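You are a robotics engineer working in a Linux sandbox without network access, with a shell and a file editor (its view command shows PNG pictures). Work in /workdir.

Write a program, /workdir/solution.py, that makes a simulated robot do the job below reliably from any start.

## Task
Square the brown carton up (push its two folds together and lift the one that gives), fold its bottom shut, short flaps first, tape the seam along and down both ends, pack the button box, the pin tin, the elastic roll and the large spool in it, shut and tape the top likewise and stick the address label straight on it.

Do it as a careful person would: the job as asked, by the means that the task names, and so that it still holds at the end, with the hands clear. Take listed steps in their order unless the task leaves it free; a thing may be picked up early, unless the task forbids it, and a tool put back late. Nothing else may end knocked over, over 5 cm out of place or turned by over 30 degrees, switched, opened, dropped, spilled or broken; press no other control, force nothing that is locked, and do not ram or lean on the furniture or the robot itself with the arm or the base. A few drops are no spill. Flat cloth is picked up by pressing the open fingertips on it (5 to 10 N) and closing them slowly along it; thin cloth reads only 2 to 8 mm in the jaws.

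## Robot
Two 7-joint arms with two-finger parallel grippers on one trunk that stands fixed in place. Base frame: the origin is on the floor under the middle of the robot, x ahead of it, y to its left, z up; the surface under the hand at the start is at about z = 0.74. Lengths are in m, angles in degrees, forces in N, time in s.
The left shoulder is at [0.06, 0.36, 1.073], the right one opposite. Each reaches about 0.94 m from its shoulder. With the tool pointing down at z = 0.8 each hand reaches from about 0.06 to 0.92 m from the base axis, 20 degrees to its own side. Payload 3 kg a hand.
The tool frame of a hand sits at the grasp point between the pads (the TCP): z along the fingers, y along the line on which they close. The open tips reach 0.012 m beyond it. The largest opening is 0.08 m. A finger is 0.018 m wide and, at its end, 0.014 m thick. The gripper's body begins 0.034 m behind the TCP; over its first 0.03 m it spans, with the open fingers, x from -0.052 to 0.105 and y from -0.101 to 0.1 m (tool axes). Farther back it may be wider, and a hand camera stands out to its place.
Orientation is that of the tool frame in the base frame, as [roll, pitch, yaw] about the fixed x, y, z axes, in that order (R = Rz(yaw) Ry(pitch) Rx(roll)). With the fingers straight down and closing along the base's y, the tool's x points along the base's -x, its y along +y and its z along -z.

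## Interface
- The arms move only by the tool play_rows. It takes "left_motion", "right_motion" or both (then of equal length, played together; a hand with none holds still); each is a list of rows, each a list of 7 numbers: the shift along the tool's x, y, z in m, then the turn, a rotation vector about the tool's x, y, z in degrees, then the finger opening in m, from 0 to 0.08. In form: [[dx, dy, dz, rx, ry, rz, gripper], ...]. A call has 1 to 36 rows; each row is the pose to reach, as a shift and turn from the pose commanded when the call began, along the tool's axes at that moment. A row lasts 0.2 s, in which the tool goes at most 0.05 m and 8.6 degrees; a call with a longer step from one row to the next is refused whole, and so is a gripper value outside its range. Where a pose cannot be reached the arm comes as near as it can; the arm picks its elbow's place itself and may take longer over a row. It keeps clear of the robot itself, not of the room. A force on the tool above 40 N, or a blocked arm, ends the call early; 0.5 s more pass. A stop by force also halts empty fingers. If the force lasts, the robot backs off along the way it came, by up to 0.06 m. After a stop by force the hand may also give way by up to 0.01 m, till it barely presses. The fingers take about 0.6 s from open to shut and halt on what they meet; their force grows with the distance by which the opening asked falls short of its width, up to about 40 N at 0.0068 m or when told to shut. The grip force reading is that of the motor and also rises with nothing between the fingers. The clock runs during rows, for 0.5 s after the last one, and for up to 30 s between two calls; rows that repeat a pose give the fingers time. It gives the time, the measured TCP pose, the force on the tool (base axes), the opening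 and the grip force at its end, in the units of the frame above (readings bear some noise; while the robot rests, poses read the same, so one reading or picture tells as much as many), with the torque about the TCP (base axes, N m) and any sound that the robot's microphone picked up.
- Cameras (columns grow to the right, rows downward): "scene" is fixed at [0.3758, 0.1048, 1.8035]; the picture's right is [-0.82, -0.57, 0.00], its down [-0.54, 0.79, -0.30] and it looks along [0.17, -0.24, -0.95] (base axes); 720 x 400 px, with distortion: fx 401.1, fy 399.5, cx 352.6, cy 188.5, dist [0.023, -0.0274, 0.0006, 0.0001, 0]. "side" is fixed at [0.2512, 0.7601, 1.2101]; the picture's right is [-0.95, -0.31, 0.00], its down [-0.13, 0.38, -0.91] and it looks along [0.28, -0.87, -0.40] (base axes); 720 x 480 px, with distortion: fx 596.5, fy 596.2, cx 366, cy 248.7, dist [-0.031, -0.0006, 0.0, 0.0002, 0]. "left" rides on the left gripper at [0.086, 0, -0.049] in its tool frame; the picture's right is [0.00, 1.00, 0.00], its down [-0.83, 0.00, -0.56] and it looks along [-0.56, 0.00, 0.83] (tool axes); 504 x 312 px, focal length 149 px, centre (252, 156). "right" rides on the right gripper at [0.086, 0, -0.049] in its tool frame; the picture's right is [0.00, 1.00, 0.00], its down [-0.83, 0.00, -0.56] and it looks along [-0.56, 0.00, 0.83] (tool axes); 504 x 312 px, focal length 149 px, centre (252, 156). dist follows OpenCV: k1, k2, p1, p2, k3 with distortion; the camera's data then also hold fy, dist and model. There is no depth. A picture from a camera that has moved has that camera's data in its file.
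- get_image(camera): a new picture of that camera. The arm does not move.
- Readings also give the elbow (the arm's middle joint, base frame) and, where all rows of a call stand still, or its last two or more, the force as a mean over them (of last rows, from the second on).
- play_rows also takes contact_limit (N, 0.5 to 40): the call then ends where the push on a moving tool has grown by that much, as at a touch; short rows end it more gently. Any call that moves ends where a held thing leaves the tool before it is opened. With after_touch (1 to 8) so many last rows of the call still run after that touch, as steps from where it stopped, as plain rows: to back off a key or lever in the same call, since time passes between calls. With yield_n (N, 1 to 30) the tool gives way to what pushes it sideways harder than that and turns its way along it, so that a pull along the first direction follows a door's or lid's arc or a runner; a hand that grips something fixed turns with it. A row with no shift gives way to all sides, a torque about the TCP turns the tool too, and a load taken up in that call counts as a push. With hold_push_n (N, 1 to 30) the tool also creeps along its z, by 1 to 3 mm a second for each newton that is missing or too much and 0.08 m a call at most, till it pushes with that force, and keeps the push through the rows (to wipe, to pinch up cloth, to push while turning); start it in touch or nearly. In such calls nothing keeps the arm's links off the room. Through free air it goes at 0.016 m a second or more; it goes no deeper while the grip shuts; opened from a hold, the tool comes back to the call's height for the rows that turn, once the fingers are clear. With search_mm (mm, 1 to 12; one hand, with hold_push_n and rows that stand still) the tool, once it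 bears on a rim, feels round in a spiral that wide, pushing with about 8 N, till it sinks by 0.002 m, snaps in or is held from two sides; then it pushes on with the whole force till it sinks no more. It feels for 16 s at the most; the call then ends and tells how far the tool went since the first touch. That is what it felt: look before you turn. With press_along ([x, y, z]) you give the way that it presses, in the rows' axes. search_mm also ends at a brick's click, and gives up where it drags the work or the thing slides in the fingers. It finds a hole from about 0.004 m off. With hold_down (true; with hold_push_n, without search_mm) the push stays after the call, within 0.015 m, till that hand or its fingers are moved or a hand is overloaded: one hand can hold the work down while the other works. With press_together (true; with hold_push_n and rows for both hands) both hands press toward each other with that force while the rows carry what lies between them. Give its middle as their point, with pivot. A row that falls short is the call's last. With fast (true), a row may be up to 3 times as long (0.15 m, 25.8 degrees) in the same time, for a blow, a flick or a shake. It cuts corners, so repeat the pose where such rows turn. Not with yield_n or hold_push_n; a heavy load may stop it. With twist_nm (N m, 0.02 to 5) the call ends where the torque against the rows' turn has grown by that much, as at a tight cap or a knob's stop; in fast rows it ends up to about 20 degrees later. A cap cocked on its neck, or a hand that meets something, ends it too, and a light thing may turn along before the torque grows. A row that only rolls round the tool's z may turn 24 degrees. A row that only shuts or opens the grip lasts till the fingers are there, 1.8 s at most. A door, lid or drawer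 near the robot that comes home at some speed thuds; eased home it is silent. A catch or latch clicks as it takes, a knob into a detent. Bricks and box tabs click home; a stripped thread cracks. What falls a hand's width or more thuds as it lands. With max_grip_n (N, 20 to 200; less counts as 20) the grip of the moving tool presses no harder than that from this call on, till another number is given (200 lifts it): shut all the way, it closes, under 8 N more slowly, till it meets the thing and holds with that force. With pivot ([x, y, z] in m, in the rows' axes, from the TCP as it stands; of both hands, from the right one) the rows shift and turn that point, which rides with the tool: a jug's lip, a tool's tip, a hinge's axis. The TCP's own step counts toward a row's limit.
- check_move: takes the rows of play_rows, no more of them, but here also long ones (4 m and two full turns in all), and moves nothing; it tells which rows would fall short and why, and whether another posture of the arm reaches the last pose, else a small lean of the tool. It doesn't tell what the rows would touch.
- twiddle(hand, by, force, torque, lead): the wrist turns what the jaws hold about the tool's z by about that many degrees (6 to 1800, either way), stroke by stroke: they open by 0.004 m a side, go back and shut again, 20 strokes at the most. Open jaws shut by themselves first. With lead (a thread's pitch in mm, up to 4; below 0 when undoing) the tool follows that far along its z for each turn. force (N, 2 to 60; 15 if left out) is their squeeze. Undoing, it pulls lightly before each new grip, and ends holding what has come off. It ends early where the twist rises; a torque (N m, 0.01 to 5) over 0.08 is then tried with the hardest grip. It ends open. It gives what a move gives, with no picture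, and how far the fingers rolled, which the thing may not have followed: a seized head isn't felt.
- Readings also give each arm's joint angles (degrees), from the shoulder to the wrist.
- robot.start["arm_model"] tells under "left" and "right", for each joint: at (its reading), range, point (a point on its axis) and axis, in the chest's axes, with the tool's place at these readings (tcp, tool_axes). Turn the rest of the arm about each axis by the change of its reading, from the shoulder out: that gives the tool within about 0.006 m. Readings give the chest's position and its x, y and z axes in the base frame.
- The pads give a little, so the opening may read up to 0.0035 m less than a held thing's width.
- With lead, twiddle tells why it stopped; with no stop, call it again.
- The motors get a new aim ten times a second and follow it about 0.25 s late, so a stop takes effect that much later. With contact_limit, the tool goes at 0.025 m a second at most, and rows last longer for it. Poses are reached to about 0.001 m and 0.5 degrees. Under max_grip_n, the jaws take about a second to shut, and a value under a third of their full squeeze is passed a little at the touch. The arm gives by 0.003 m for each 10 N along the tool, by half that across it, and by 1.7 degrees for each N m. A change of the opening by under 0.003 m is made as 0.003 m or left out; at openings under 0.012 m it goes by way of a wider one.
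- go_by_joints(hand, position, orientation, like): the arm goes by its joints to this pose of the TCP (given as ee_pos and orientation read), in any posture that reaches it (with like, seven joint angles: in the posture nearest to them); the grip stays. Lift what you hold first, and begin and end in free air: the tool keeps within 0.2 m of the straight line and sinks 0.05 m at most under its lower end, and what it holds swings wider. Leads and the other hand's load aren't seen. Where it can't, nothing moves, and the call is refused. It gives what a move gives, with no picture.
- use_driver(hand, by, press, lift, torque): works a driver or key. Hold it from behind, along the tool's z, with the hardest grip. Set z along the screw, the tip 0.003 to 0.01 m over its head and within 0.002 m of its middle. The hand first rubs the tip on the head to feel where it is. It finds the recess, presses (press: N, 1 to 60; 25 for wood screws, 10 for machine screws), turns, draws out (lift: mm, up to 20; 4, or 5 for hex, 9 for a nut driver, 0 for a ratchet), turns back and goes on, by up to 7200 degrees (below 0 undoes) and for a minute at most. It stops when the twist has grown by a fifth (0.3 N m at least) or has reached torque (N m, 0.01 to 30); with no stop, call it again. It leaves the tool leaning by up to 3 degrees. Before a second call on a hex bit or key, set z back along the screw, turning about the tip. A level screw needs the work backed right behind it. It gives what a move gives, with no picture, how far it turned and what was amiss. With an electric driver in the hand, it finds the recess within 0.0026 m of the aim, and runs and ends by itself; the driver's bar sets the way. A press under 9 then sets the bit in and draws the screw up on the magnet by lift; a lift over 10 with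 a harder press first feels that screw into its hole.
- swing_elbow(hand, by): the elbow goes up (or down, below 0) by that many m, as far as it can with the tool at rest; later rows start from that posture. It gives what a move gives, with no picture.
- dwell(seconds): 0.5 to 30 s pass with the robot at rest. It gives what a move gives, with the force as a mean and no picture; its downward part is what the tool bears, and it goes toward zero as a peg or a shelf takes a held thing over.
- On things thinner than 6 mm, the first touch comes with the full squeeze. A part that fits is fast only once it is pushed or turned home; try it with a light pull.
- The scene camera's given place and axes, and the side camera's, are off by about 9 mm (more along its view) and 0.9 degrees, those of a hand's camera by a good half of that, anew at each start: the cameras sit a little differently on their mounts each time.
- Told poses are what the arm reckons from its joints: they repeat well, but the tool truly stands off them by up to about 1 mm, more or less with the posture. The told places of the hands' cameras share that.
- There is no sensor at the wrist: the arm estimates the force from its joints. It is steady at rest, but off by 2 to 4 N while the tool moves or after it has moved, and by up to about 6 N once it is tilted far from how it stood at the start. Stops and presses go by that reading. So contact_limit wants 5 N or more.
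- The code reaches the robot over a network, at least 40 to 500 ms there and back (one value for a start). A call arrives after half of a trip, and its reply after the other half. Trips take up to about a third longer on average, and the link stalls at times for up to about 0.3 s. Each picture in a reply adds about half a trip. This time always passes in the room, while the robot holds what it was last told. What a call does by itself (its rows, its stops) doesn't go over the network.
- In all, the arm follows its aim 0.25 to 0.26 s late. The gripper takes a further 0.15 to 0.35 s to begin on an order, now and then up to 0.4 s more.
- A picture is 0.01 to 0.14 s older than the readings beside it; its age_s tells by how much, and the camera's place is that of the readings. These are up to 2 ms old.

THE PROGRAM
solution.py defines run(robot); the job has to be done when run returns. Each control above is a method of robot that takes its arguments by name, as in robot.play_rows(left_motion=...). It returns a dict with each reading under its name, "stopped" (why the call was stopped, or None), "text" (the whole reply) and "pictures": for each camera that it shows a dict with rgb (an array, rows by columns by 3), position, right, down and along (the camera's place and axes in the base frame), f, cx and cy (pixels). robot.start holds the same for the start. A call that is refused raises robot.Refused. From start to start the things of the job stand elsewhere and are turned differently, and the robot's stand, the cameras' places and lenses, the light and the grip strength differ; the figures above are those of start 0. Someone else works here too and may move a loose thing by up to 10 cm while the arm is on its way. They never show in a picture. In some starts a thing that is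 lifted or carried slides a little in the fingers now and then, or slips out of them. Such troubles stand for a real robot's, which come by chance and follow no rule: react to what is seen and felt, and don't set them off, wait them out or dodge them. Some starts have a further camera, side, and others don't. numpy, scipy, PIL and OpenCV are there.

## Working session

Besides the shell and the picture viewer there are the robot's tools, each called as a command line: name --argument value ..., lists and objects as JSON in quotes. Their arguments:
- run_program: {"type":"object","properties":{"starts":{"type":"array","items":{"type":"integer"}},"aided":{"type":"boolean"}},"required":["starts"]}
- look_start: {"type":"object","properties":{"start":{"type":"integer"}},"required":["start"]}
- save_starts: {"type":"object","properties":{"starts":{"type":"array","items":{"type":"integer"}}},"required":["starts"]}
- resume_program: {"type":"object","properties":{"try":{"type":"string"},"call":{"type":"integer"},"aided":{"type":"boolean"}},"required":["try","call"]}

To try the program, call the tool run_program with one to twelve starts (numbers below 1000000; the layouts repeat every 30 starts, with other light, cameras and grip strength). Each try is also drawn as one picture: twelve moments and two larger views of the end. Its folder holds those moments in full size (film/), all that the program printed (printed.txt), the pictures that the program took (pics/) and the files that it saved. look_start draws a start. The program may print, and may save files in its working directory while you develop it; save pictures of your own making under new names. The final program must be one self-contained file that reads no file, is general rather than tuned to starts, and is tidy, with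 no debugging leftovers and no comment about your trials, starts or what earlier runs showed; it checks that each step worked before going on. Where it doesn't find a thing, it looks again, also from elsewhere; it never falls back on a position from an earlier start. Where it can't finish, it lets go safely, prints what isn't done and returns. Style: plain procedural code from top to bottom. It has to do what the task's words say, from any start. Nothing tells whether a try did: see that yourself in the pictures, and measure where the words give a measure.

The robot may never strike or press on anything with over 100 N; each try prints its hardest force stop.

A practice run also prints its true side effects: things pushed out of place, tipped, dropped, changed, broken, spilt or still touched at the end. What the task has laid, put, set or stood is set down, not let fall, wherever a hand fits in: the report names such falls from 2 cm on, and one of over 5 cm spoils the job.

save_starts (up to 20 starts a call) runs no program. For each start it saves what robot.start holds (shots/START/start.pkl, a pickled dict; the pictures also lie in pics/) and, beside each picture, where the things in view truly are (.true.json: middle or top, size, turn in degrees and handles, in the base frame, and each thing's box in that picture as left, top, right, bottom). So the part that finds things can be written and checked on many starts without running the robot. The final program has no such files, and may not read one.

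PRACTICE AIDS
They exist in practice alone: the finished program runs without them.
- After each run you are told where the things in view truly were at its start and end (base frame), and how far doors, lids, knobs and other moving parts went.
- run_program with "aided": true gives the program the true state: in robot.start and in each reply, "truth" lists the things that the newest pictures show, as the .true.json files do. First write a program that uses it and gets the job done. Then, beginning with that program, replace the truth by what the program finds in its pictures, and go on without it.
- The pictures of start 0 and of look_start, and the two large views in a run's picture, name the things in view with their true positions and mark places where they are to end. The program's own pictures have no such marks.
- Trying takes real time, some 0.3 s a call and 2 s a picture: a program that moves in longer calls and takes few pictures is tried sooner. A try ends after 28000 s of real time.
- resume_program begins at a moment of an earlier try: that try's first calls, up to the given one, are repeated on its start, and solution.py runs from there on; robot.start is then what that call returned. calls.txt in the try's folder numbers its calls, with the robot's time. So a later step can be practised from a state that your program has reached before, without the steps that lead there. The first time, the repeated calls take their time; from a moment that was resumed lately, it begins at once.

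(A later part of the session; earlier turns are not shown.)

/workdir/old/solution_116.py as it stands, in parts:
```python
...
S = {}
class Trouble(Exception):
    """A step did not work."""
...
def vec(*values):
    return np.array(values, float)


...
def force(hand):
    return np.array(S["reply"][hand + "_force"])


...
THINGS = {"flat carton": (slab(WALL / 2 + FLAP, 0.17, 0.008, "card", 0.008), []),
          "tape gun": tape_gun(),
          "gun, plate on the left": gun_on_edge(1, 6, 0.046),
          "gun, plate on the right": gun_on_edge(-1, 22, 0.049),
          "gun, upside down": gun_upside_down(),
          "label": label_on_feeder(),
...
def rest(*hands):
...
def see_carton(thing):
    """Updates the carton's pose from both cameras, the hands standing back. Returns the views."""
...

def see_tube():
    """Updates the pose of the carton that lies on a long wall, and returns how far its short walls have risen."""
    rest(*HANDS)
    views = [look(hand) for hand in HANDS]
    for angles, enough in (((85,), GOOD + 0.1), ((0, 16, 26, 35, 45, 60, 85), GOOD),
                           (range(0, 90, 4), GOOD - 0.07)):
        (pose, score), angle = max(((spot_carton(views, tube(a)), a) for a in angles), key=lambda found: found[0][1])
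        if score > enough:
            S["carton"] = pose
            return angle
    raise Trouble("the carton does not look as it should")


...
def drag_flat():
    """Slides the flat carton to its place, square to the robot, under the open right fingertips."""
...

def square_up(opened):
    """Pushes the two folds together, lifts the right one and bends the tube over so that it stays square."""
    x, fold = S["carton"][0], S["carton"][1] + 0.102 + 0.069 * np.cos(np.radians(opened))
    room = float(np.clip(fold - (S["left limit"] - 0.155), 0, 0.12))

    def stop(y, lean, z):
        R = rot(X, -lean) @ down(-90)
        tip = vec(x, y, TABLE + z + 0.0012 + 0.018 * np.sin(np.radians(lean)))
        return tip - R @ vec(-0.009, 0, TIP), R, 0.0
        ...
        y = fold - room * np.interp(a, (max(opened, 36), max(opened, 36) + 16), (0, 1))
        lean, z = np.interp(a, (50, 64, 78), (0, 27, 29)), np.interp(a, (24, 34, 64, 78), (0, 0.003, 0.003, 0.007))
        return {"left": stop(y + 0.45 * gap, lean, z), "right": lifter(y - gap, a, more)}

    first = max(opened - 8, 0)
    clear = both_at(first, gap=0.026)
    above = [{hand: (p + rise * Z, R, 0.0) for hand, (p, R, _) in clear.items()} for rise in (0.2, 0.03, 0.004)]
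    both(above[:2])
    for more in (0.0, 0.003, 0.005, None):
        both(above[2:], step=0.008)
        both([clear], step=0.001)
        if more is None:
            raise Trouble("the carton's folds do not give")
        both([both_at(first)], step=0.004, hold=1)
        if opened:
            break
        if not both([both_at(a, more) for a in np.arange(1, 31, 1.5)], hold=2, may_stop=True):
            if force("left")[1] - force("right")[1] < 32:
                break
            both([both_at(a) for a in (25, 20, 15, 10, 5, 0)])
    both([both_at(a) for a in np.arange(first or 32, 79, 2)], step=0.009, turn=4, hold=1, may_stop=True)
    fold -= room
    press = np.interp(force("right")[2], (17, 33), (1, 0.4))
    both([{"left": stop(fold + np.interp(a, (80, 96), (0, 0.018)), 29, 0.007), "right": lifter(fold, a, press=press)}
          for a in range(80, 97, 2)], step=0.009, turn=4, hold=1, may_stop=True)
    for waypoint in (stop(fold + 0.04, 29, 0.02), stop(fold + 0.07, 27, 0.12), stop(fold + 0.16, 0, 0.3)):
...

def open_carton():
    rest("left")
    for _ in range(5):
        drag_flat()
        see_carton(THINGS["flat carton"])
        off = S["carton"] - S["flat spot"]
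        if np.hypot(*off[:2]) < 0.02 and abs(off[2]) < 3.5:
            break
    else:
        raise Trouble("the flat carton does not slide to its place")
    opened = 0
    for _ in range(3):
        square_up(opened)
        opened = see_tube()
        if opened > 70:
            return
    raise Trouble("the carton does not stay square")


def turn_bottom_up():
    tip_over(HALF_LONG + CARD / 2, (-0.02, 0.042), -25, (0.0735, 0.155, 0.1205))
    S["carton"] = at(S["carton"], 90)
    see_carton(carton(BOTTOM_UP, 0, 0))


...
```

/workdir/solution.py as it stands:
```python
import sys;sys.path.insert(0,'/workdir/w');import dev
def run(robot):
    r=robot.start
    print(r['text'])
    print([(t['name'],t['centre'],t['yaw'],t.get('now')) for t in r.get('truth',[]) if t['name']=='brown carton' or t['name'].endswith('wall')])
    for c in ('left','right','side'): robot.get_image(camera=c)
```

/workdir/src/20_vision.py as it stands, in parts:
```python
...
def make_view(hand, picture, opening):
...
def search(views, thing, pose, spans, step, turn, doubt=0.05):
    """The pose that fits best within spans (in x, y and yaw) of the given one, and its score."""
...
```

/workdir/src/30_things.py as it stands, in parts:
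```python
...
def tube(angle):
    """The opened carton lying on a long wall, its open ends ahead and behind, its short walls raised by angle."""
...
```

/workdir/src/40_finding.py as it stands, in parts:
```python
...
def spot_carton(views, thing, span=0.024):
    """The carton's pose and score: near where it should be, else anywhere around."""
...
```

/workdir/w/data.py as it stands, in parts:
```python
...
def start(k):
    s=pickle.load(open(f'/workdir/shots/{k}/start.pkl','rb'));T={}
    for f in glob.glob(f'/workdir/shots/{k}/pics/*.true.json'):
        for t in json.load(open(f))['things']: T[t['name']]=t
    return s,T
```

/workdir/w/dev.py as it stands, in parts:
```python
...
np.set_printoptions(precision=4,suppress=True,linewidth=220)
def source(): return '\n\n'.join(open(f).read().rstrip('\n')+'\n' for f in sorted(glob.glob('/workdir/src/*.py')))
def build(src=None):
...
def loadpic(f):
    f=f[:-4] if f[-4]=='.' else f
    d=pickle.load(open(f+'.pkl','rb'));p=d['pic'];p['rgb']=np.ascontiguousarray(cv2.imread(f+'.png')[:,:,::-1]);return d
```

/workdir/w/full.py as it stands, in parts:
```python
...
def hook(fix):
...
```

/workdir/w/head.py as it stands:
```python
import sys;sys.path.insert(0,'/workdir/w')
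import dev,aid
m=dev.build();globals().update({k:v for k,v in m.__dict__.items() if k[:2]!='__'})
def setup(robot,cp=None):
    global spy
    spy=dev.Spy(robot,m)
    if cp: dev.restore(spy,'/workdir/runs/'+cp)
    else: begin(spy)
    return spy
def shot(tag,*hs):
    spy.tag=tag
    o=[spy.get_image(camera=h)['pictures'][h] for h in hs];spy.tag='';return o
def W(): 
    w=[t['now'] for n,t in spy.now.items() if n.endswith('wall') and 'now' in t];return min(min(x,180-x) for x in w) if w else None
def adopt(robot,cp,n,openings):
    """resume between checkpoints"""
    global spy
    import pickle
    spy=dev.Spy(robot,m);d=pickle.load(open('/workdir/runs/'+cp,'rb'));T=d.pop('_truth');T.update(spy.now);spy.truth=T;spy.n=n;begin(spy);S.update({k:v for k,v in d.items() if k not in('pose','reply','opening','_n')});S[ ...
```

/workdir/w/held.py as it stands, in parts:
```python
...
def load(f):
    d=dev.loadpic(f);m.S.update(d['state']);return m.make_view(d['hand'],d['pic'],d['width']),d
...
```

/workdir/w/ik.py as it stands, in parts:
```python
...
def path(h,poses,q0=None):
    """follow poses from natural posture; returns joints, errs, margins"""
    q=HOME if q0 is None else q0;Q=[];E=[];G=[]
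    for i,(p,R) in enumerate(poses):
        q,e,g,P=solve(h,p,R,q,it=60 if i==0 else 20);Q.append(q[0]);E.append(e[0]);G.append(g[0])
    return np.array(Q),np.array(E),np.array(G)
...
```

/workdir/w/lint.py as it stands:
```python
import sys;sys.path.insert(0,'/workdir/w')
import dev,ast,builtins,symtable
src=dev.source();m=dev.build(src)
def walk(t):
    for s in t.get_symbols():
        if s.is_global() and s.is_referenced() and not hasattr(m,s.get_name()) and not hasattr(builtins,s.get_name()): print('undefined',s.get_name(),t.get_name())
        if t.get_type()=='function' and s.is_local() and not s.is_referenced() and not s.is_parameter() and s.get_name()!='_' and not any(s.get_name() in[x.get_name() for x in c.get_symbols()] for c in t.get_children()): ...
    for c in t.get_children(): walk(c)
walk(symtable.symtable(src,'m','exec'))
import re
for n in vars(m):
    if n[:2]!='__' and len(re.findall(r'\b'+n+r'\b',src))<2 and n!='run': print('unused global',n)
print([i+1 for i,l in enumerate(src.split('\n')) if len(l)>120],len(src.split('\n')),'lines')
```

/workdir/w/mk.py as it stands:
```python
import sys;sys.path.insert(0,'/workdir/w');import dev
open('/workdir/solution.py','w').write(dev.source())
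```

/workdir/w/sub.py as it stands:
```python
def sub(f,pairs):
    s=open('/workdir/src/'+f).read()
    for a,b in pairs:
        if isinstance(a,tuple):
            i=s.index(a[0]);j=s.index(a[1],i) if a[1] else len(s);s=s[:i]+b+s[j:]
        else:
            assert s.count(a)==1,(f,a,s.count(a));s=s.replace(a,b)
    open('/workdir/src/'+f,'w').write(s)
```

resume_program --try "116_start165" --call 37 --aided true

```text
start 165: the program crashed; ended at 69 s after 0 calls; force stops 0; side effects: np carton right is still touched; np carton back is still touched; np carton left is still touched; picture: runs/119_start165/film.png
truly, at the start (base frame, m): brown carton middle [0.63, -0.15, 0.742], turned -90.0 degrees; button box middle [0.546, 0.152, 0.76], turned -87.0 degrees; brown carton inside top [0.585, -0.15, 0.813], turned -90.0 degrees; pin tin middle [0.546, 0.048, 0.758], turned -95.0 degrees; elastic roll middle [0.634, 0.152, 0.76], turned -90.0 degrees; large spool middle [0.634, 0.048, 0.776], turned -90.0 degrees; address label middle [0.769, 0.07, 0.815], turned -90.0 degrees; brown carton back bottom flap middle [0.544, -0.29, 0.751], turned to 0.0 degrees (shut 90.0, open 0.0); brown carton right bottom flap middle [0.548, -0.32, 0.744], turned to -0.0 degrees (shut 90.0, open 0.0); notions board middle [0.59, 0.1, 0.744], turned -90.0 degrees; brown carton back wall middle [0.63, -0.29, 0.751], turned to 178.0 degrees (shut 90.0, open 0.0); brown carton right wall middle [0.63, -0.32, 0.744], turned to 2.0 degrees (shut 90.0, open 0.0); brown carton front bottom flap middle [0.544, -0.15, 0.742], turned to 0.0 degrees (shut 90.0, open 0.0); brown carton left bottom flap middle [0.548, -0.12, 0.748], turned to 0.0 degrees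 (shut 90.0, open 0.0); brown carton left wall middle [0.63, -0.12, 0.748], turned to 2.0 degrees (shut 90.0, open 0.0); brown carton back top flap middle [0.716, -0.29, 0.751], turned to 0.0 degrees (shut 90.0, open 0.0)
truly, at the end (base frame, m): brown carton middle [0.555, -0.136, 0.758], turned -91.0 degrees; button box middle [0.546, 0.152, 0.76], turned -87.0 degrees; brown carton inside top [0.511, -0.124, 0.829], turned -91.0 degrees; pin tin middle [0.546, 0.048, 0.758], turned -95.0 degrees; elastic roll middle [0.634, 0.152, 0.76], turned -90.0 degrees; large spool middle [0.634, 0.048, 0.776], turned -90.0 degrees; address label middle [0.769, 0.07, 0.815], turned -90.0 degrees; brown carton left wall middle [0.556, -0.106, 0.759], turned to 2.2 degrees (shut 90.0, open 0.0); brown carton right wall middle [0.554, -0.304, 0.788], turned to 2.2 degrees (shut 90.0, open 0.0); brown carton back wall middle [0.554, -0.273, 0.789], turned to 177.9 degrees (shut 90.0, open 0.0); brown carton left bottom flap middle [0.473, -0.105, 0.759], turned to 0.0 degrees (shut 90.0, open 0.0); brown carton left top flap middle [0.638, -0.106, 0.759], turned to 0.0 degrees (shut 90.0, open 0.0); brown carton right top flap middle [0.636, -0.304, 0.788], turned to -0.0 degrees (shut 90.0, open 0.0); brown carton right bottom flap middle [0.471, -0.303, 0.788], turned to -0.0 degrees (shut 90.0, open 0.0); notions board middle [0.59, 0.1, 0.744], turned -90.0 degrees; brown carton front bottom flap middle [0.469, -0.135, 0.758], turned to 0.1 degrees (shut 90.0, open 0.0)
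truly, parts that move: brown carton back bottom flap turns from 90 (shut) to 0 (open) degrees: 0 at the start, 0 to 0 on the way, 0 at the end; brown carton right bottom flap turns from 90 (shut) to 0 (open) degrees: -0 at the start, -0 to -0 on the way, -0 at the end; brown carton back wall turns from 90 (shut) to 0 (open) degrees: 178 at the start, 177.9 to 178 on the way, 177.9 at the end; brown carton right wall turns from 90 (shut) to 0 (open) degrees: 2 at the start, 2 to 2.2 on the way, 2.2 at the end; brown carton front bottom flap turns from 90 (shut) to 0 (open) degrees: 0 at the start, 0 to 0.1 on the way, 0.1 at the end; brown carton left bottom flap turns from 90 (shut) to 0 (open) degrees: 0 at the start, 0 to 0 on the way, 0 at the end; brown carton left wall turns from 90 (shut) to 0 (open) degrees: 2 at the start, 2 to 2.2 on the way, 2.2 at the end; brown carton back top flap turns from 90 (shut) to 0 (open) degrees: 0 at the start, 0 to 0 on the way, 0 at the end
time: 69.1
left_ee_pos: [0.5554, -0.0289, 0.7526]
left_orientation: [-179.9, -0.7, 90.3]
left_force: [-1.9, 13.9, 3.4]
left_mean force: [-1.93, 13.87, 3.36]
left_ft_torque: [0.12, -0.13, -0.1]
left_width: 0.0
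left_finger_force: 21.0
left_joint angles: [31.8, 43.3, 6.4, 105.9, -9.2, 31.8, -45.4]
left_elbow: [0.2901, 0.2069, 1.2469]
right_ee_pos: [0.5536, -0.3782, 0.8161]
right_orientation: [-180.0, -8.6, -90.4]
right_force: [-0.2, -12.7, 3.3]
right_mean force: [-0.27, -12.73, 3.24]
right_ft_torque: [-0.41, -0.02, -0.07]
right_width: 0.0
right_finger_force: 29.4
right_joint angles: [15.3, 19.8, -15.5, 138.0, -8.6, 23.3, -81.0]
right_elbow: [0.2411, -0.3331, 1.343]
left joints allow a turn about the tool's z of: [190.0, -200.0]
right joints allow a turn about the tool's z of: [250.0, -160.0]
chest position: [-0.0002, -0.0, 1.073]
chest axes: [[1.0, 0.0, 0.0001], [0.0, 1.0, 0.0], [-0.0001, 0.0, 1.0]]
Traceback (most recent call last):
  File "solution.py", line 5, in run
    print([(t['name'],t['centre'],t['yaw'],t.get('now')) for t in r.get('truth',[]) if t['name']=='brown carton' or t['name'].endswith('wall')])
                                  ~^^^^^^^
KeyError: 'yaw'
```

```bash
cd /workdir; python w/mk.py >/dev/null; python - <<'E'
import glob,re,collections
ok=[];bad=[]
for f in glob.glob('runs/*/log.txt'):
    run=int(f.split('/')[1].split('_')[0])
    if run<60: continue
    for l in open(f):
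        if 'square_up' not in l: continue
        m=re.search(r'L\[([^\]]*)\] F\[([^\]]*)\].*R\[([^\]]*)\] F\[([^\]]*)\]',l)
        w=re.search(r'W[lr]=(\d+)',l)
        if not m: continue
        L,FL,R,FR=[[float(x) for x in g.split()] for g in m.groups()]
        if 0.81<R[2]<0.822 and L[2]<0.758 and w:
            (ok if int(w[1])>12 else bad).append((FL[1]-FR[1],run,int(w[1])))
print(len(ok),sorted(collections.Counter(int(x[0]) for x in ok).items()))
print(sorted(bad))
print(sorted(ok)[-12:])
E
python - <<'E'
import sys,json,glob,numpy as np,cv2
sys.path.insert(0,'/workdir/w')
print(open('/workdir/runs/116_start165/pics/062_left.json').read()[:600])
E
sed -n '/^def make_view/,/^def edges/p;/^def begin/,/^def camera/p;/^def still_there/,/^def drag_flat/p' solution.py
```

```text
103 [(-1, 1), (12, 3), (13, 9), (14, 8), (15, 13), (16, 9), (17, 6), (18, 15), (19, 12), (20, 6), (21, 13), (22, 5), (23, 1), (24, 1), (25, 1)]
[(28.0, 90, 2), (29.0, 96, 2), (33.0, 106, 2), (46.0, 82, 2)]
[(21.0, 105, 29), (21.0, 106, 28), (21.0, 106, 29), (21.0, 106, 29), (22.0, 84, 28), (22.0, 96, 29), (22.0, 99, 28), (22.0, 104, 28), (22.0, 105, 29), (23.0, 96, 28), (24.0, 86, 28), (25.0, 84, 29)]
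{"position": [0.4297, 0.0893, 1.1244], "right": [0.0023, 0.9399, -0.3414], "down": [0.826, 0.1907, 0.5305], "along": [0.5637, -0.2832, -0.776], "f": 149.0, "cx": 252.0, "cy": 156.0, "age_s": 0.047}
def begin(robot):
    S.update(robot=robot, reply=robot.start, heard="", wood={}, picked={}, lifted=False, waiting=list(ITEMS))
    S["mount"] = {hand: np.zeros(6) for hand in HANDS}
    S["pose"] = {hand: measured(hand) for hand in HANDS}
    S["opening"] = {hand: 0.08 for hand in HANDS}


# ---------------------------------------------------------------- seeing

# A view holds maps of how much each pixel looks like an edge of some direction or like some colour.
# A model is an array with a row for each point: its place, the way of its edge, its map and its weight.
EDGE_MAPS = 12
MOUNT, MOUNT_AXES = vec(0.086, 0, -0.049), frame(vec(-0.562, 0, 0.827), Y)

# Each colour's limits, relative to the table's tone: the measure, the limit and the margin inside it.
LIGHT, RED, YELLOW, WARM, ROSY = vec(1, 0, 0), vec(0, 1, 0), vec(0, 0, 1), vec(0, 1, 1), vec(0, 1, -1)
COLOURS = {"card": ((WARM, 0.085, 0.09), (RED, 0.45, -0.1), (YELLOW, 0.55, -0.1), (LIGHT, -1.7, 0.3)),
           "wood": ((WARM, 0.09, -0.05), (WARM, -0.17, 0.05), (RED, 0.08, -0.03), (RED, -0.08, 0.03),
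                    (LIGHT, -0.9, 0.2)),
           "walnut": ((ROSY, 0.04, 0.04), (RED, 0.4, -0.1), (WARM, -0.15, 0.1), (LIGHT, -0.1, -0.1)),
           "red": ((RED, 0.4, 0.12), (YELLOW, 0.2, -0.15)),
           "amber": ((RED, 0.15, 0.06), (RED, 0.5, -0.1), (YELLOW, 0.12, 0.1)),
           "tape": ((YELLOW, 0.45, 0.15), (RED, 0.16, 0.08), (RED, 0.75, -0.1)),
           "blue": ((WARM, -0.62, -0.15), (LIGHT, -1.3, 0.3)),
           "yellow": ((YELLOW, 0.35, 0.15), (RED, 0.2, -0.08), (LIGHT, -0.8, 0.2)),
           "white": ((WARM, -0.15, -0.07), (WARM, -0.55, 0.1), (LIGHT, -0.45, 0.3)),
           "grey": ((WARM, -0.13, -0.07), (WARM, -0.62, 0.1), (LIGHT, -1.3, 0.3)),
           "dark": ((LIGHT, -0.75, -0.3),)}


def camera(view):
def make_view(hand, picture, opening):
    rgb = cv2.GaussianBlur(picture["rgb"].astype(np.float32), (0, 0), 0.6)
    origin, axes = np.array(picture["position"]), np.array([picture[k] for k in ("right", "down", "along")]).T
    view = {"hand": hand, "rgb": rgb, "opening": opening, "origin": origin, "axes": axes,
            "tool": (origin - axes @ MOUNT_AXES.T @ MOUNT, axes @ MOUNT_AXES.T),
            "focal": picture["f"], "centre": vec(picture["cx"], picture["cy"])}
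    view["free"] = free_pixels(view)
    tone = tones(cv2.GaussianBlur(rgb, (0, 0), 0.8))
    view["tone"] = (tone - table_tone(view, tone)).astype(np.float32)
    view["maps"] = np.concatenate([edge_maps(rgb), colour_maps(view["tone"])]).astype(np.float32)
    return view


def look(hand):
    picture = S["robot"].get_image(camera=hand)["pictures"][hand]
    return make_view(hand, picture, width(hand))


def edges(*points, closed=False, spacing=0.005):
def still_there(eye, name):
    """Looks at a thing again and updates its pose. Tells whether it lies about where it did."""
    before = S[name]
    pose, score = fit([look(eye)], as_it_lies(name), before, 0.016, spans_of(name, 0, 9)[2])
    if score < GOOD - 0.07:
        return False
    S[name] = at(pose, before[2]) if name in ROUND else pose
    return np.hypot(*(S[name] - before)[:2]) < 0.012 and abs(S[name][2] - before[2]) < 7


def close_in(hand, name, viewpoint, rises, eye=None):
    """Comes down on a thing, looking at each of the rises, and starts anew wherever it is not as expected."""
    for _ in range(4):
        reach(hand, *viewpoint(name, rises[0]))
        for rise in rises:
            if go(hand, *viewpoint(name, rise), 0.08, step=0.03, may_stop=True) or not still_there(eye or hand, name):
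                break
        else:
            return name
        name = look_around(hand, name)
    raise Trouble(f"the {name} does not stay where it is seen")


# ---------------------------------------------------------------- the carton's shape

def drag_flat():
```

```bash
cd /workdir; cat > w/t165.py <<'E'
import sys,json,pickle,numpy as np,cv2,time
sys.path.insert(0,'/workdir/w')
from head import *
d=pickle.load(open('runs/117_start165/cp_1.pkl','rb'));S.update(d)
def V(f,h):
    p=json.load(open(f+'.json'));p['rgb']=np.ascontiguousarray(cv2.imread(f+'.png')[:,:,::-1]);return make_view(h,p,0.08)
P='runs/116_start165/pics/'
views=[V(P+'062_left','left'),V(P+'063_right','right')]
S['carton']=vec(0.554,-0.256,0)
t=time.time()
print('flat',spot_carton(views,THINGS['flat carton']),time.time()-t)
for a in (85,0,16,26,35,45,60): print(a,spot_carton(views,tube(a)))
P='runs/117_start165/'
views=[]
for f in ('p048_l_see_tube','p049_r_see_tube'):
    d=dev.loadpic(P+f);views.append(make_view(d['hand'],d['pic'],0.08))
print('open: flat',spot_carton(views,THINGS['flat carton']),'85',spot_carton(views,tube(85)))
E
python w/t165.py; grep -h "FIT carton spot_carton" runs/*/log.txt | grep -E "W[lr]=([1-5][0-9])( |$)" | cut -c1-150 | tail -30; grep -l "W[lr]=[1-5][0-9]\b" runs/*/log.txt | wc -l
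```

```text
flat (array([ 0.534 , -0.3265, -5.2299]), np.float64(0.5680936658125723)) 0.1649465560913086
85 (array([ 0.537 , -0.2641, -4.397 ]), np.float64(0.2089307694119464))
0 (array([ 0.539 , -0.2824, -6.0847]), np.float64(0.34119763663572167))
16 (array([ 0.535 , -0.3304, -4.7068]), np.float64(0.4259507982989877))
26 (array([ 0.537 , -0.3261, -3.9558]), np.float64(0.3363382682954894))
35 (array([ 0.5335, -0.3185, -5.5127]), np.float64(0.2913974437682112))
45 (array([ 0.539 , -0.2601, -6.5422]), np.float64(0.23100893982463247))
60 (array([ 0.5385, -0.2527, -4.374 ]), np.float64(0.22617941160276936))
open: flat (array([ 0.549 , -0.2226,  0.8716]), np.float64(0.2735097550353928)) 85 (array([ 0.549 , -0.2699, -0.2225]), np.float64(0.5825135997550333))
   FIT carton spot_carton [ 0.455 -0.164  0.527] s=0.28 err=-93.9,-25.1,9.5° Wb=148 Wl=32 Wr=32
   FIT carton spot_carton [ 0.456 -0.158 -0.75 ] s=0.23 err=-92.2,-19.0,8.3° Wb=148 Wl=32 Wr=32
   FIT carton spot_carton [ 0.455 -0.18   0.151] s=0.29 err=-93.5,-40.7,9.2° Wb=148 Wl=32 Wr=32
   FIT carton spot_carton [ 0.455 -0.201  0.775] s=0.32 err=-93.4,-61.9,9.8° Wb=148 Wl=32 Wr=32
   FIT carton spot_carton [ 0.455 -0.2    0.633] s=0.36 err=-93.6,-60.5,9.6° Wb=148 Wl=32 Wr=32
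   FIT carton spot_carton [ 0.455 -0.193  0.569] s=0.30 err=-93.8,-54.3,9.6° Wb=148 Wl=32 Wr=32
   FIT carton spot_carton [ 0.454 -0.177  0.492] s=0.27 err=-94.1,-38.5,9.5° Wb=147 Wl=33 Wr=33
   FIT carton spot_carton [ 0.456 -0.17  -0.868] s=0.23 err=-92.6,-30.8,8.1° Wb=147 Wl=33 Wr=33
   FIT carton spot_carton [ 0.455 -0.192  0.11 ] s=0.29 err=-93.9,-53.6,9.1° Wb=147 Wl=33 Wr=33
   FIT carton spot_carton [ 0.454 -0.211  0.606] s=0.33 err=-94.1,-72.3,9.6° Wb=147 Wl=33 Wr=33
   FIT carton spot_carton [ 0.454 -0.21   0.808] s=0.31 err=-94.4,-70.9,9.8° Wb=147 Wl=33 Wr=33
   FIT carton spot_carton [ 0.454 -0.206  0.77 ] s=0.26 err=-94.3,-67.4,9.8° Wb=147 Wl=33 Wr=33
   FIT carton spot_carton [ 0.45  -0.332 -0.539] s=0.27 err=-80.5,-7.8,12.5° Wb=149 Wl=31 Wr=31
   FIT carton spot_carton [ 0.447 -0.398 -0.873] s=0.30 err=-83.2,-74.2,12.1° Wb=149 Wl=31 Wr=31
   FIT carton spot_carton [ 0.448 -0.394 -0.896] s=0.38 err=-82.5,-70.0,12.1° Wb=149 Wl=31 Wr=31
   FIT carton spot_carton [ 0.448 -0.392 -0.719] s=0.44 err=-81.8,-67.2,12.3° Wb=149 Wl=31 Wr=31
   FIT carton spot_carton [ 0.448 -0.384 -0.761] s=0.52 err=-81.8,-60.0,12.2° Wb=149 Wl=31 Wr=31
   FIT carton spot_carton [ 0.449 -0.378 -0.373] s=0.36 err=-81.3,-53.5,12.6° Wb=149 Wl=31 Wr=31
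   FIT carton spot_carton [ 0.449 -0.362 -0.389] s=0.29 err=-81.0,-37.9,12.6° Wb=149 Wl=31 Wr=31
   FIT carton spot_carton [ 0.597 -0.198  0.896] s=0.30 err=-0.6,-5.2,-0.1° C[0.597,-0.142,0.742] -89/0 Wb=135 Wl=45 Wr=45
   FIT carton spot_carton [ 0.579 -0.212 79.031] s=0.23 err=-38.1,-49.2,88.0° C[0.627,-0.104,0.742] -99/0 Wb=146 Wl=34 Wr=34
   FIT carton spot_carton [ 0.569 -0.175 82.795] s=0.23 err=-48.8,-11.6,-88.2° C[0.627,-0.104,0.742] -99/0 Wb=146 Wl=34 Wr=34
   FIT carton spot_carton [ 0.41  -0.191  0.699] s=0.21 err=8.2,8.0,0.7° C[0.402,-0.142,0.742] -90/0 Wb=142 Wl=38 Wr=38
   FIT carton spot_carton [ 0.384 -0.189  0.259] s=0.19 err=-18.0,10.3,0.3° C[0.402,-0.142,0.742] -90/0 Wb=142 Wl=38 Wr=38
   FIT carton spot_carton [ 0.391 -0.191  0.46 ] s=0.26 err=-11.1,7.9,0.5° C[0.402,-0.142,0.742] -90/0 Wb=142 Wl=38 Wr=38
   FIT carton spot_carton [ 0.398 -0.223 -0.884] s=0.28 err=-4.5,-24.6,-0.9° C[0.402,-0.142,0.742] -90/0 Wb=142 Wl=38 Wr=38
   FIT carton spot_carton [ 0.401 -0.188 -0.209] s=0.35 err=-1.2,10.6,-0.2° C[0.402,-0.142,0.742] -90/0 Wb=142 Wl=38 Wr=38
   FIT carton spot_carton [ 0.402 -0.199  0.521] s=0.34 err=0.5,-0.5,0.5° C[0.402,-0.142,0.742] -90/0 Wb=142 Wl=38 Wr=38
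   FIT carton spot_carton [ 0.407 -0.222  1.213] s=0.26 err=4.6,-23.5,1.2° C[0.402,-0.142,0.742] -90/0 Wb=142 Wl=38 Wr=38
   FIT carton spot_carton [ 0.41  -0.191  0.699] s=0.21 err=8.2,8.0,0.7° C[0.402,-0.142,0.742] -90/0 Wb=142 Wl=38 Wr=38
104
```

```bash
cd /workdir; grep -l "def see_tube\|def square_up\|def open_carton" src/*; python - <<'E'
import sys,glob,os
sys.path.insert(0,'w')
from sub import sub
def where(s): return [os.path.basename(f) for f in glob.glob('src/*.py') if s in open(f).read()][0]
sub(where('def see_tube'),[('''        (pose, score), angle = max(((spot_carton(views, tube(a)), a) for a in angles), key=lambda found: found[0][1])
''','''        fits = [(spot_carton(views, tube(a) if a else THINGS["flat carton"]), a) for a in angles]
        (pose, score), angle = max(fits, key=lambda found: found[0][1])
''')])
sub(where('def square_up'),[('def square_up(opened):','def square_up(opened, again):'),
('''    for more in (0.0, 0.003, 0.005, None):
''','''    # Each try squeezes a little more. A carton that rises flat pushes the hands apart harder than one that opens.
    for more, stiff in ((0.003 if again else 0.0, 24), (0.003, 28), (0.005, 32), (None, None)):
'''),
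('force("right")[1] < 32:','force("right")[1] < stiff:')])
sub(where('def open_carton'),[(('def open_carton():','def turn_bottom_up'),'''def place_flat():
    rest("left")
    for _ in range(5):
        drag_flat()
        see_carton(THINGS["flat carton"])
        off = S["carton"] - S["flat spot"]
        if np.hypot(*off[:2]) < 0.02 and abs(off[2]) < 3.5:
            return
    raise Trouble("the flat carton does not slide to its place")


def open_carton():
    opened = 0
    for attempt in range(4):
        if not opened:
            place_flat()
        square_up(opened, attempt > 0)
        opened = see_tube()
        if opened > 70:
            return
    raise Trouble("the carton does not stay square")


''')])
E
python w/mk.py; python w/lint.py; diff old/solution_116.py solution.py
cat > w/t166.py <<'E'
import sys,json,pickle,numpy as np,cv2,time,glob
sys.path.insert(0,'/workdir/w')
from head import *
n=0
for f in sorted(glob.glob('runs/*/p*_l_see_tube.pkl'),key=lambda f:-int(f.split('/')[1].split('_')[0])):
    d=pickle.load(open(f,'rb'));T=d['truth'];w=[x['now'] for k,x in T.items() if k.endswith('wall') and 'now' in x and k in d['now']]
    if not w: continue
    a=min(min(x,180-x) for x in w)
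    if a>70: continue
    k=int(f.split('/p')[-1][:3]);g=f.replace('p%03d_l'%k,'p%03d_r'%(k+1))
    try: ds=[dev.loadpic(x) for x in (f,g)]
    except Exception: continue
    S.update(ds[0]['state']);views=[make_view(x['hand'],x['pic'],0.08) for x in ds]
    r=[(round(float(spot_carton(views,tube(b) if b else THINGS['flat carton'])[1]),2),b) for b in (0,16,26,35,45,60)]
    print(f.split('/')[1],'true',a,max(r),r[0],flush=True);n+=1
    if n>=6: break
E
timeout 50 python w/t166.py
cat > solution.py <<'E'
import sys;sys.path.insert(0,'/workdir/w');import full,head
from head import *
def run(robot):
    t=robot.start['time']
    spy=adopt(robot,'117_start165/cp_1.pkl',32 if t<60 else 49,(0.08,0.08));full.hook(False)
    if t<60:
        S['carton']=vec(0.554,-0.217,0);m.see_carton(THINGS['flat carton']) if 0 else None
        m.square_up(0,False);print('opened',m.see_tube())
    else:
        S['carton']=vec(0.554,-0.256,0);o=m.see_tube();print('opened',o,S['carton'])
        m.place_flat();m.square_up(0,True);print('opened',m.see_tube())
E
```

```text
src/40_finding.py
src/50_carton.py
src/90_run.py
unused p0 move
unused R0 move
unused level edge_maps
unused now residuals
unused side lying_reel
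unused hand survey
unused views see_tube
unused others flap_angles
unused rise square_up
unused corner tape_seam
unused size item_grip
unused height item_grip
unused behind item_grip
unused below item_grip
unused yaws item_grip
unused x make_room
unused floor colours_in_carton
unused far peel_label
[] 1950 lines
883c883,884
<         (pose, score), angle = max(((spot_carton(views, tube(a)), a) for a in angles), key=lambda found: found[0][1])
---
>         fits = [(spot_carton(views, tube(a) if a else THINGS["flat carton"]), a) for a in angles]
>         (pose, score), angle = max(fits, key=lambda found: found[0][1])
1019c1020
< def square_up(opened):
---
> def square_up(opened, again):
1048c1049,1050
<     for more in (0.0, 0.003, 0.005, None):
---
>     # Each try squeezes a little more. A carton that rises flat pushes the hands apart harder than one that opens.
>     for more, stiff in ((0.003 if again else 0.0, 24), (0.003, 28), (0.005, 32), (None, None)):
1057c1059
<             if force("left")[1] - force("right")[1] < 32:
---
>             if force("left")[1] - force("right")[1] < stiff:
1791c1793
< def open_carton():
---
> def place_flat():
1798,1800c1800,1804
<             break
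<     else:
<         raise Trouble("the flat carton does not slide to its place")
---
>             return
>     raise Trouble("the flat carton does not slide to its place")
> 
> 
> def open_carton():
1802,1803c1806,1809
<     for _ in range(3):
<         square_up(opened)
---
>     for attempt in range(4):
>         if not opened:
>             place_flat()
>         square_up(opened, attempt > 0)
105_start88 true 37.8 (0.35, 35) (0.26, 0)
104_start79 true 45.3 (0.52, 45) (0.29, 0)
102_start52 true 30.69999999999999 (0.52, 35) (0.38, 0)
096_start54 true 2.0 (0.61, 0) (0.61, 0)
088_start43 true 32.4 (0.47, 35) (0.32, 0)
088_start43 true 35.3 (0.46, 35) (0.29, 0)
```

resume_program --try "116_start165" --call 30 --aided true

```text
start 165: the program ran to its end; ended at 115 s after 22 calls; force stops 0; side effects: none; picture: runs/120_start165/film.png
truly, at the start (base frame, m): brown carton middle [0.63, -0.15, 0.742], turned -90.0 degrees; button box middle [0.546, 0.152, 0.76], turned -87.0 degrees; brown carton inside top [0.585, -0.15, 0.813], turned -90.0 degrees; pin tin middle [0.546, 0.048, 0.758], turned -95.0 degrees; elastic roll middle [0.634, 0.152, 0.76], turned -90.0 degrees; large spool middle [0.634, 0.048, 0.776], turned -90.0 degrees; address label middle [0.769, 0.07, 0.815], turned -90.0 degrees; brown carton back bottom flap middle [0.544, -0.29, 0.751], turned to 0.0 degrees (shut 90.0, open 0.0); brown carton right bottom flap middle [0.548, -0.32, 0.744], turned to -0.0 degrees (shut 90.0, open 0.0); notions board middle [0.59, 0.1, 0.744], turned -90.0 degrees; brown carton back wall middle [0.63, -0.29, 0.751], turned to 178.0 degrees (shut 90.0, open 0.0); brown carton right wall middle [0.63, -0.32, 0.744], turned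 to 2.0 degrees (shut 90.0, open 0.0); brown carton front bottom flap middle [0.544, -0.15, 0.742], turned to 0.0 degrees (shut 90.0, open 0.0); brown carton left bottom flap middle [0.548, -0.12, 0.748], turned to 0.0 degrees (shut 90.0, open 0.0); brown carton left wall middle [0.63, -0.12, 0.748], turned to 2.0 degrees (shut 90.0, open 0.0); brown carton back top flap middle [0.716, -0.29, 0.751], turned to 0.0 degrees (shut 90.0, open 0.0)
truly, at the end (base frame, m): brown carton middle [0.554, -0.259, 0.742], turned -91.0 degrees; button box middle [0.546, 0.152, 0.76], turned -87.0 degrees; brown carton inside top [0.51, -0.258, 0.813], turned -91.0 degrees; pin tin middle [0.546, 0.048, 0.758], turned -95.0 degrees; elastic roll middle [0.634, 0.152, 0.76], turned -90.0 degrees; large spool middle [0.634, 0.048, 0.776], turned -90.0 degrees; address label middle [0.769, 0.07, 0.815], turned -90.0 degrees; notions board middle [0.59, 0.1, 0.744], turned -90.0 degrees; brown carton right wall middle [0.553, -0.369, 0.813], turned to 83.1 degrees (shut 90.0, open 0.0); brown carton left bottom flap middle [0.473, -0.165, 0.813], turned to 0.0 degrees (shut 90.0, open 0.0); brown carton left wall middle [0.555, -0.165, 0.813], turned to 83.1 degrees (shut 90.0, open 0.0); brown carton right bottom flap middle [0.471, -0.368, 0.813], turned to 0.0 degrees (shut 90.0, open 0.0); red tape gun middle [0.66, -0.52, 0.769], turned 10.0 degrees; brown carton right top flap middle [0.636, -0.37, 0.813], turned to 0.0 degrees (shut 90.0, open 0.0); brown carton left top flap middle [0.637, -0.166, 0.813], turned to 0.0 degrees (shut 90.0, open 0.0); brown carton back wall middle [0.554, -0.275, 0.884], turned to 96.9 degrees (shut 90.0, open 0.0)
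truly, parts that move: brown carton back bottom flap turns from 90 (shut) to 0 (open) degrees: 0 at the start, 0 to 0 on the way, 0 at the end; brown carton right bottom flap turns from 90 (shut) to 0 (open) degrees: -0 at the start, -0 to -0 on the way, 0 at the end; brown carton back wall turns from 90 (shut) to 0 (open) degrees: 178 at the start, 45 to 178 on the way, 96.9 at the end; brown carton right wall turns from 90 (shut) to 0 (open) degrees: 2 at the start, 2 to 135 on the way, 83.1 at the end; brown carton front bottom flap turns from 90 (shut) to 0 (open) degrees: 0 at the start, 0 to 0.1 on the way, 0.1 at the end; brown carton left bottom flap turns from 90 (shut) to 0 (open) degrees: 0 at the start, 0 to 0 on the way, 0 at the end; brown carton left wall turns from 90 (shut) to 0 (open) degrees: 2 at the start, 2 to 135 on the way, 83.1 at the end; brown carton back top flap turns from 90 (shut) to 0 (open) degrees: 0 at the start, 0 to 0 on the way, 0 at the end
opened 85
```

resume_program --try "116_start165" --call 47 --aided true

```text
start 165: the program ran to its end; ended at 197 s after 50 calls; force stops 1, the hardest at 43 N; side effects: none; picture: runs/121_start165/film.png
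truly, at the start (base frame, m): brown carton middle [0.63, -0.15, 0.742], turned -90.0 degrees; button box middle [0.546, 0.152, 0.76], turned -87.0 degrees; brown carton inside top [0.585, -0.15, 0.813], turned -90.0 degrees; pin tin middle [0.546, 0.048, 0.758], turned -95.0 degrees; elastic roll middle [0.634, 0.152, 0.76], turned -90.0 degrees; large spool middle [0.634, 0.048, 0.776], turned -90.0 degrees; address label middle [0.769, 0.07, 0.815], turned -90.0 degrees; brown carton back bottom flap middle [0.544, -0.29, 0.751], turned to 0.0 degrees (shut 90.0, open 0.0); brown carton right bottom flap middle [0.548, -0.32, 0.744], turned to -0.0 degrees (shut 90.0, open 0.0); notions board middle [0.59, 0.1, 0.744], turned -90.0 degrees; brown carton back wall middle [0.63, -0.29, 0.751], turned to 178.0 degrees (shut 90.0, open 0.0); brown carton right wall middle [0.63, -0.32, 0.744], turned to 2.0 degrees (shut 90.0, open 0.0); brown carton front bottom flap middle [0.544, -0.15, 0.742], turned to 0.0 degrees (shut 90.0, open 0.0); brown carton left bottom flap middle [0.548, -0.12, 0.748], turned to 0.0 degrees (shut 90.0, open 0.0); brown carton left wall middle [0.63, -0.12, 0.748], turned to 2.0 degrees (shut 90.0, open 0.0); brown carton back top flap middle [0.716, -0.29, 0.751], turned to 0.0 degrees (shut 90.0, open 0.0)
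truly, at the end (base frame, m): brown carton middle [0.547, -0.256, 0.742], turned -90.0 degrees; button box middle [0.546, 0.152, 0.76], turned -87.0 degrees; brown carton inside top [0.503, -0.256, 0.813], turned -90.0 degrees; pin tin middle [0.546, 0.048, 0.758], turned -95.0 degrees; elastic roll middle [0.634, 0.152, 0.76], turned -90.0 degrees; large spool middle [0.634, 0.048, 0.776], turned -90.0 degrees; address label middle [0.769, 0.07, 0.815], turned -90.0 degrees; notions board middle [0.59, 0.1, 0.744], turned -90.0 degrees; brown carton left bottom flap middle [0.465, -0.161, 0.814], turned to -0.6 degrees (shut 90.0, open 0.0); brown carton left wall middle [0.548, -0.162, 0.814], turned to 83.9 degrees (shut 90.0, open 0.0); brown carton right wall middle [0.547, -0.366, 0.813], turned to 83.9 degrees (shut 90.0, open 0.0); brown carton right bottom flap middle [0.464, -0.365, 0.813], turned to 0.4 degrees (shut 90.0, open 0.0); red tape gun middle [0.662, -0.52, 0.769], turned 9.0 degrees; brown carton left top flap middle [0.63, -0.162, 0.813], turned to 0.0 degrees (shut 90.0, open 0.0); brown carton right top flap middle [0.629, -0.365, 0.813], turned to 1.1 degrees (shut 90.0, open 0.0); brown carton back wall middle [0.547, -0.271, 0.885], turned to 96.1 degrees (shut 90.0, open 0.0)
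truly, parts that move: brown carton back bottom flap turns from 90 (shut) to 0 (open) degrees: 0 at the start, 0 to 0 on the way, -0 at the end; brown carton right bottom flap turns from 90 (shut) to 0 (open) degrees: -0 at the start, -0 to 0.4 on the way, 0.4 at the end; brown carton back wall turns from 90 (shut) to 0 (open) degrees: 178 at the start, 45.1 to 178 on the way, 96.1 at the end; brown carton right wall turns from 90 (shut) to 0 (open) degrees: 2 at the start, 2 to 134.9 on the way, 83.9 at the end; brown carton front bottom flap turns from 90 (shut) to 0 (open) degrees: 0 at the start, 0 to 1 on the way, 0.9 at the end; brown carton left bottom flap turns from 90 (shut) to 0 (open) degrees: 0 at the start, -0.7 to 0 on the way, -0.6 at the end; brown carton left wall turns from 90 (shut) to 0 (open) degrees: 2 at the start, 2 to 134.9 on the way, 83.9 at the end; brown carton back top flap turns from 90 (shut) to 0 (open) degrees: 0 at the start, -1.3 to 0 on the way, -0.7 at the end
opened 0 [ 0.5339 -0.3264 -5.1763]
opened 85
```

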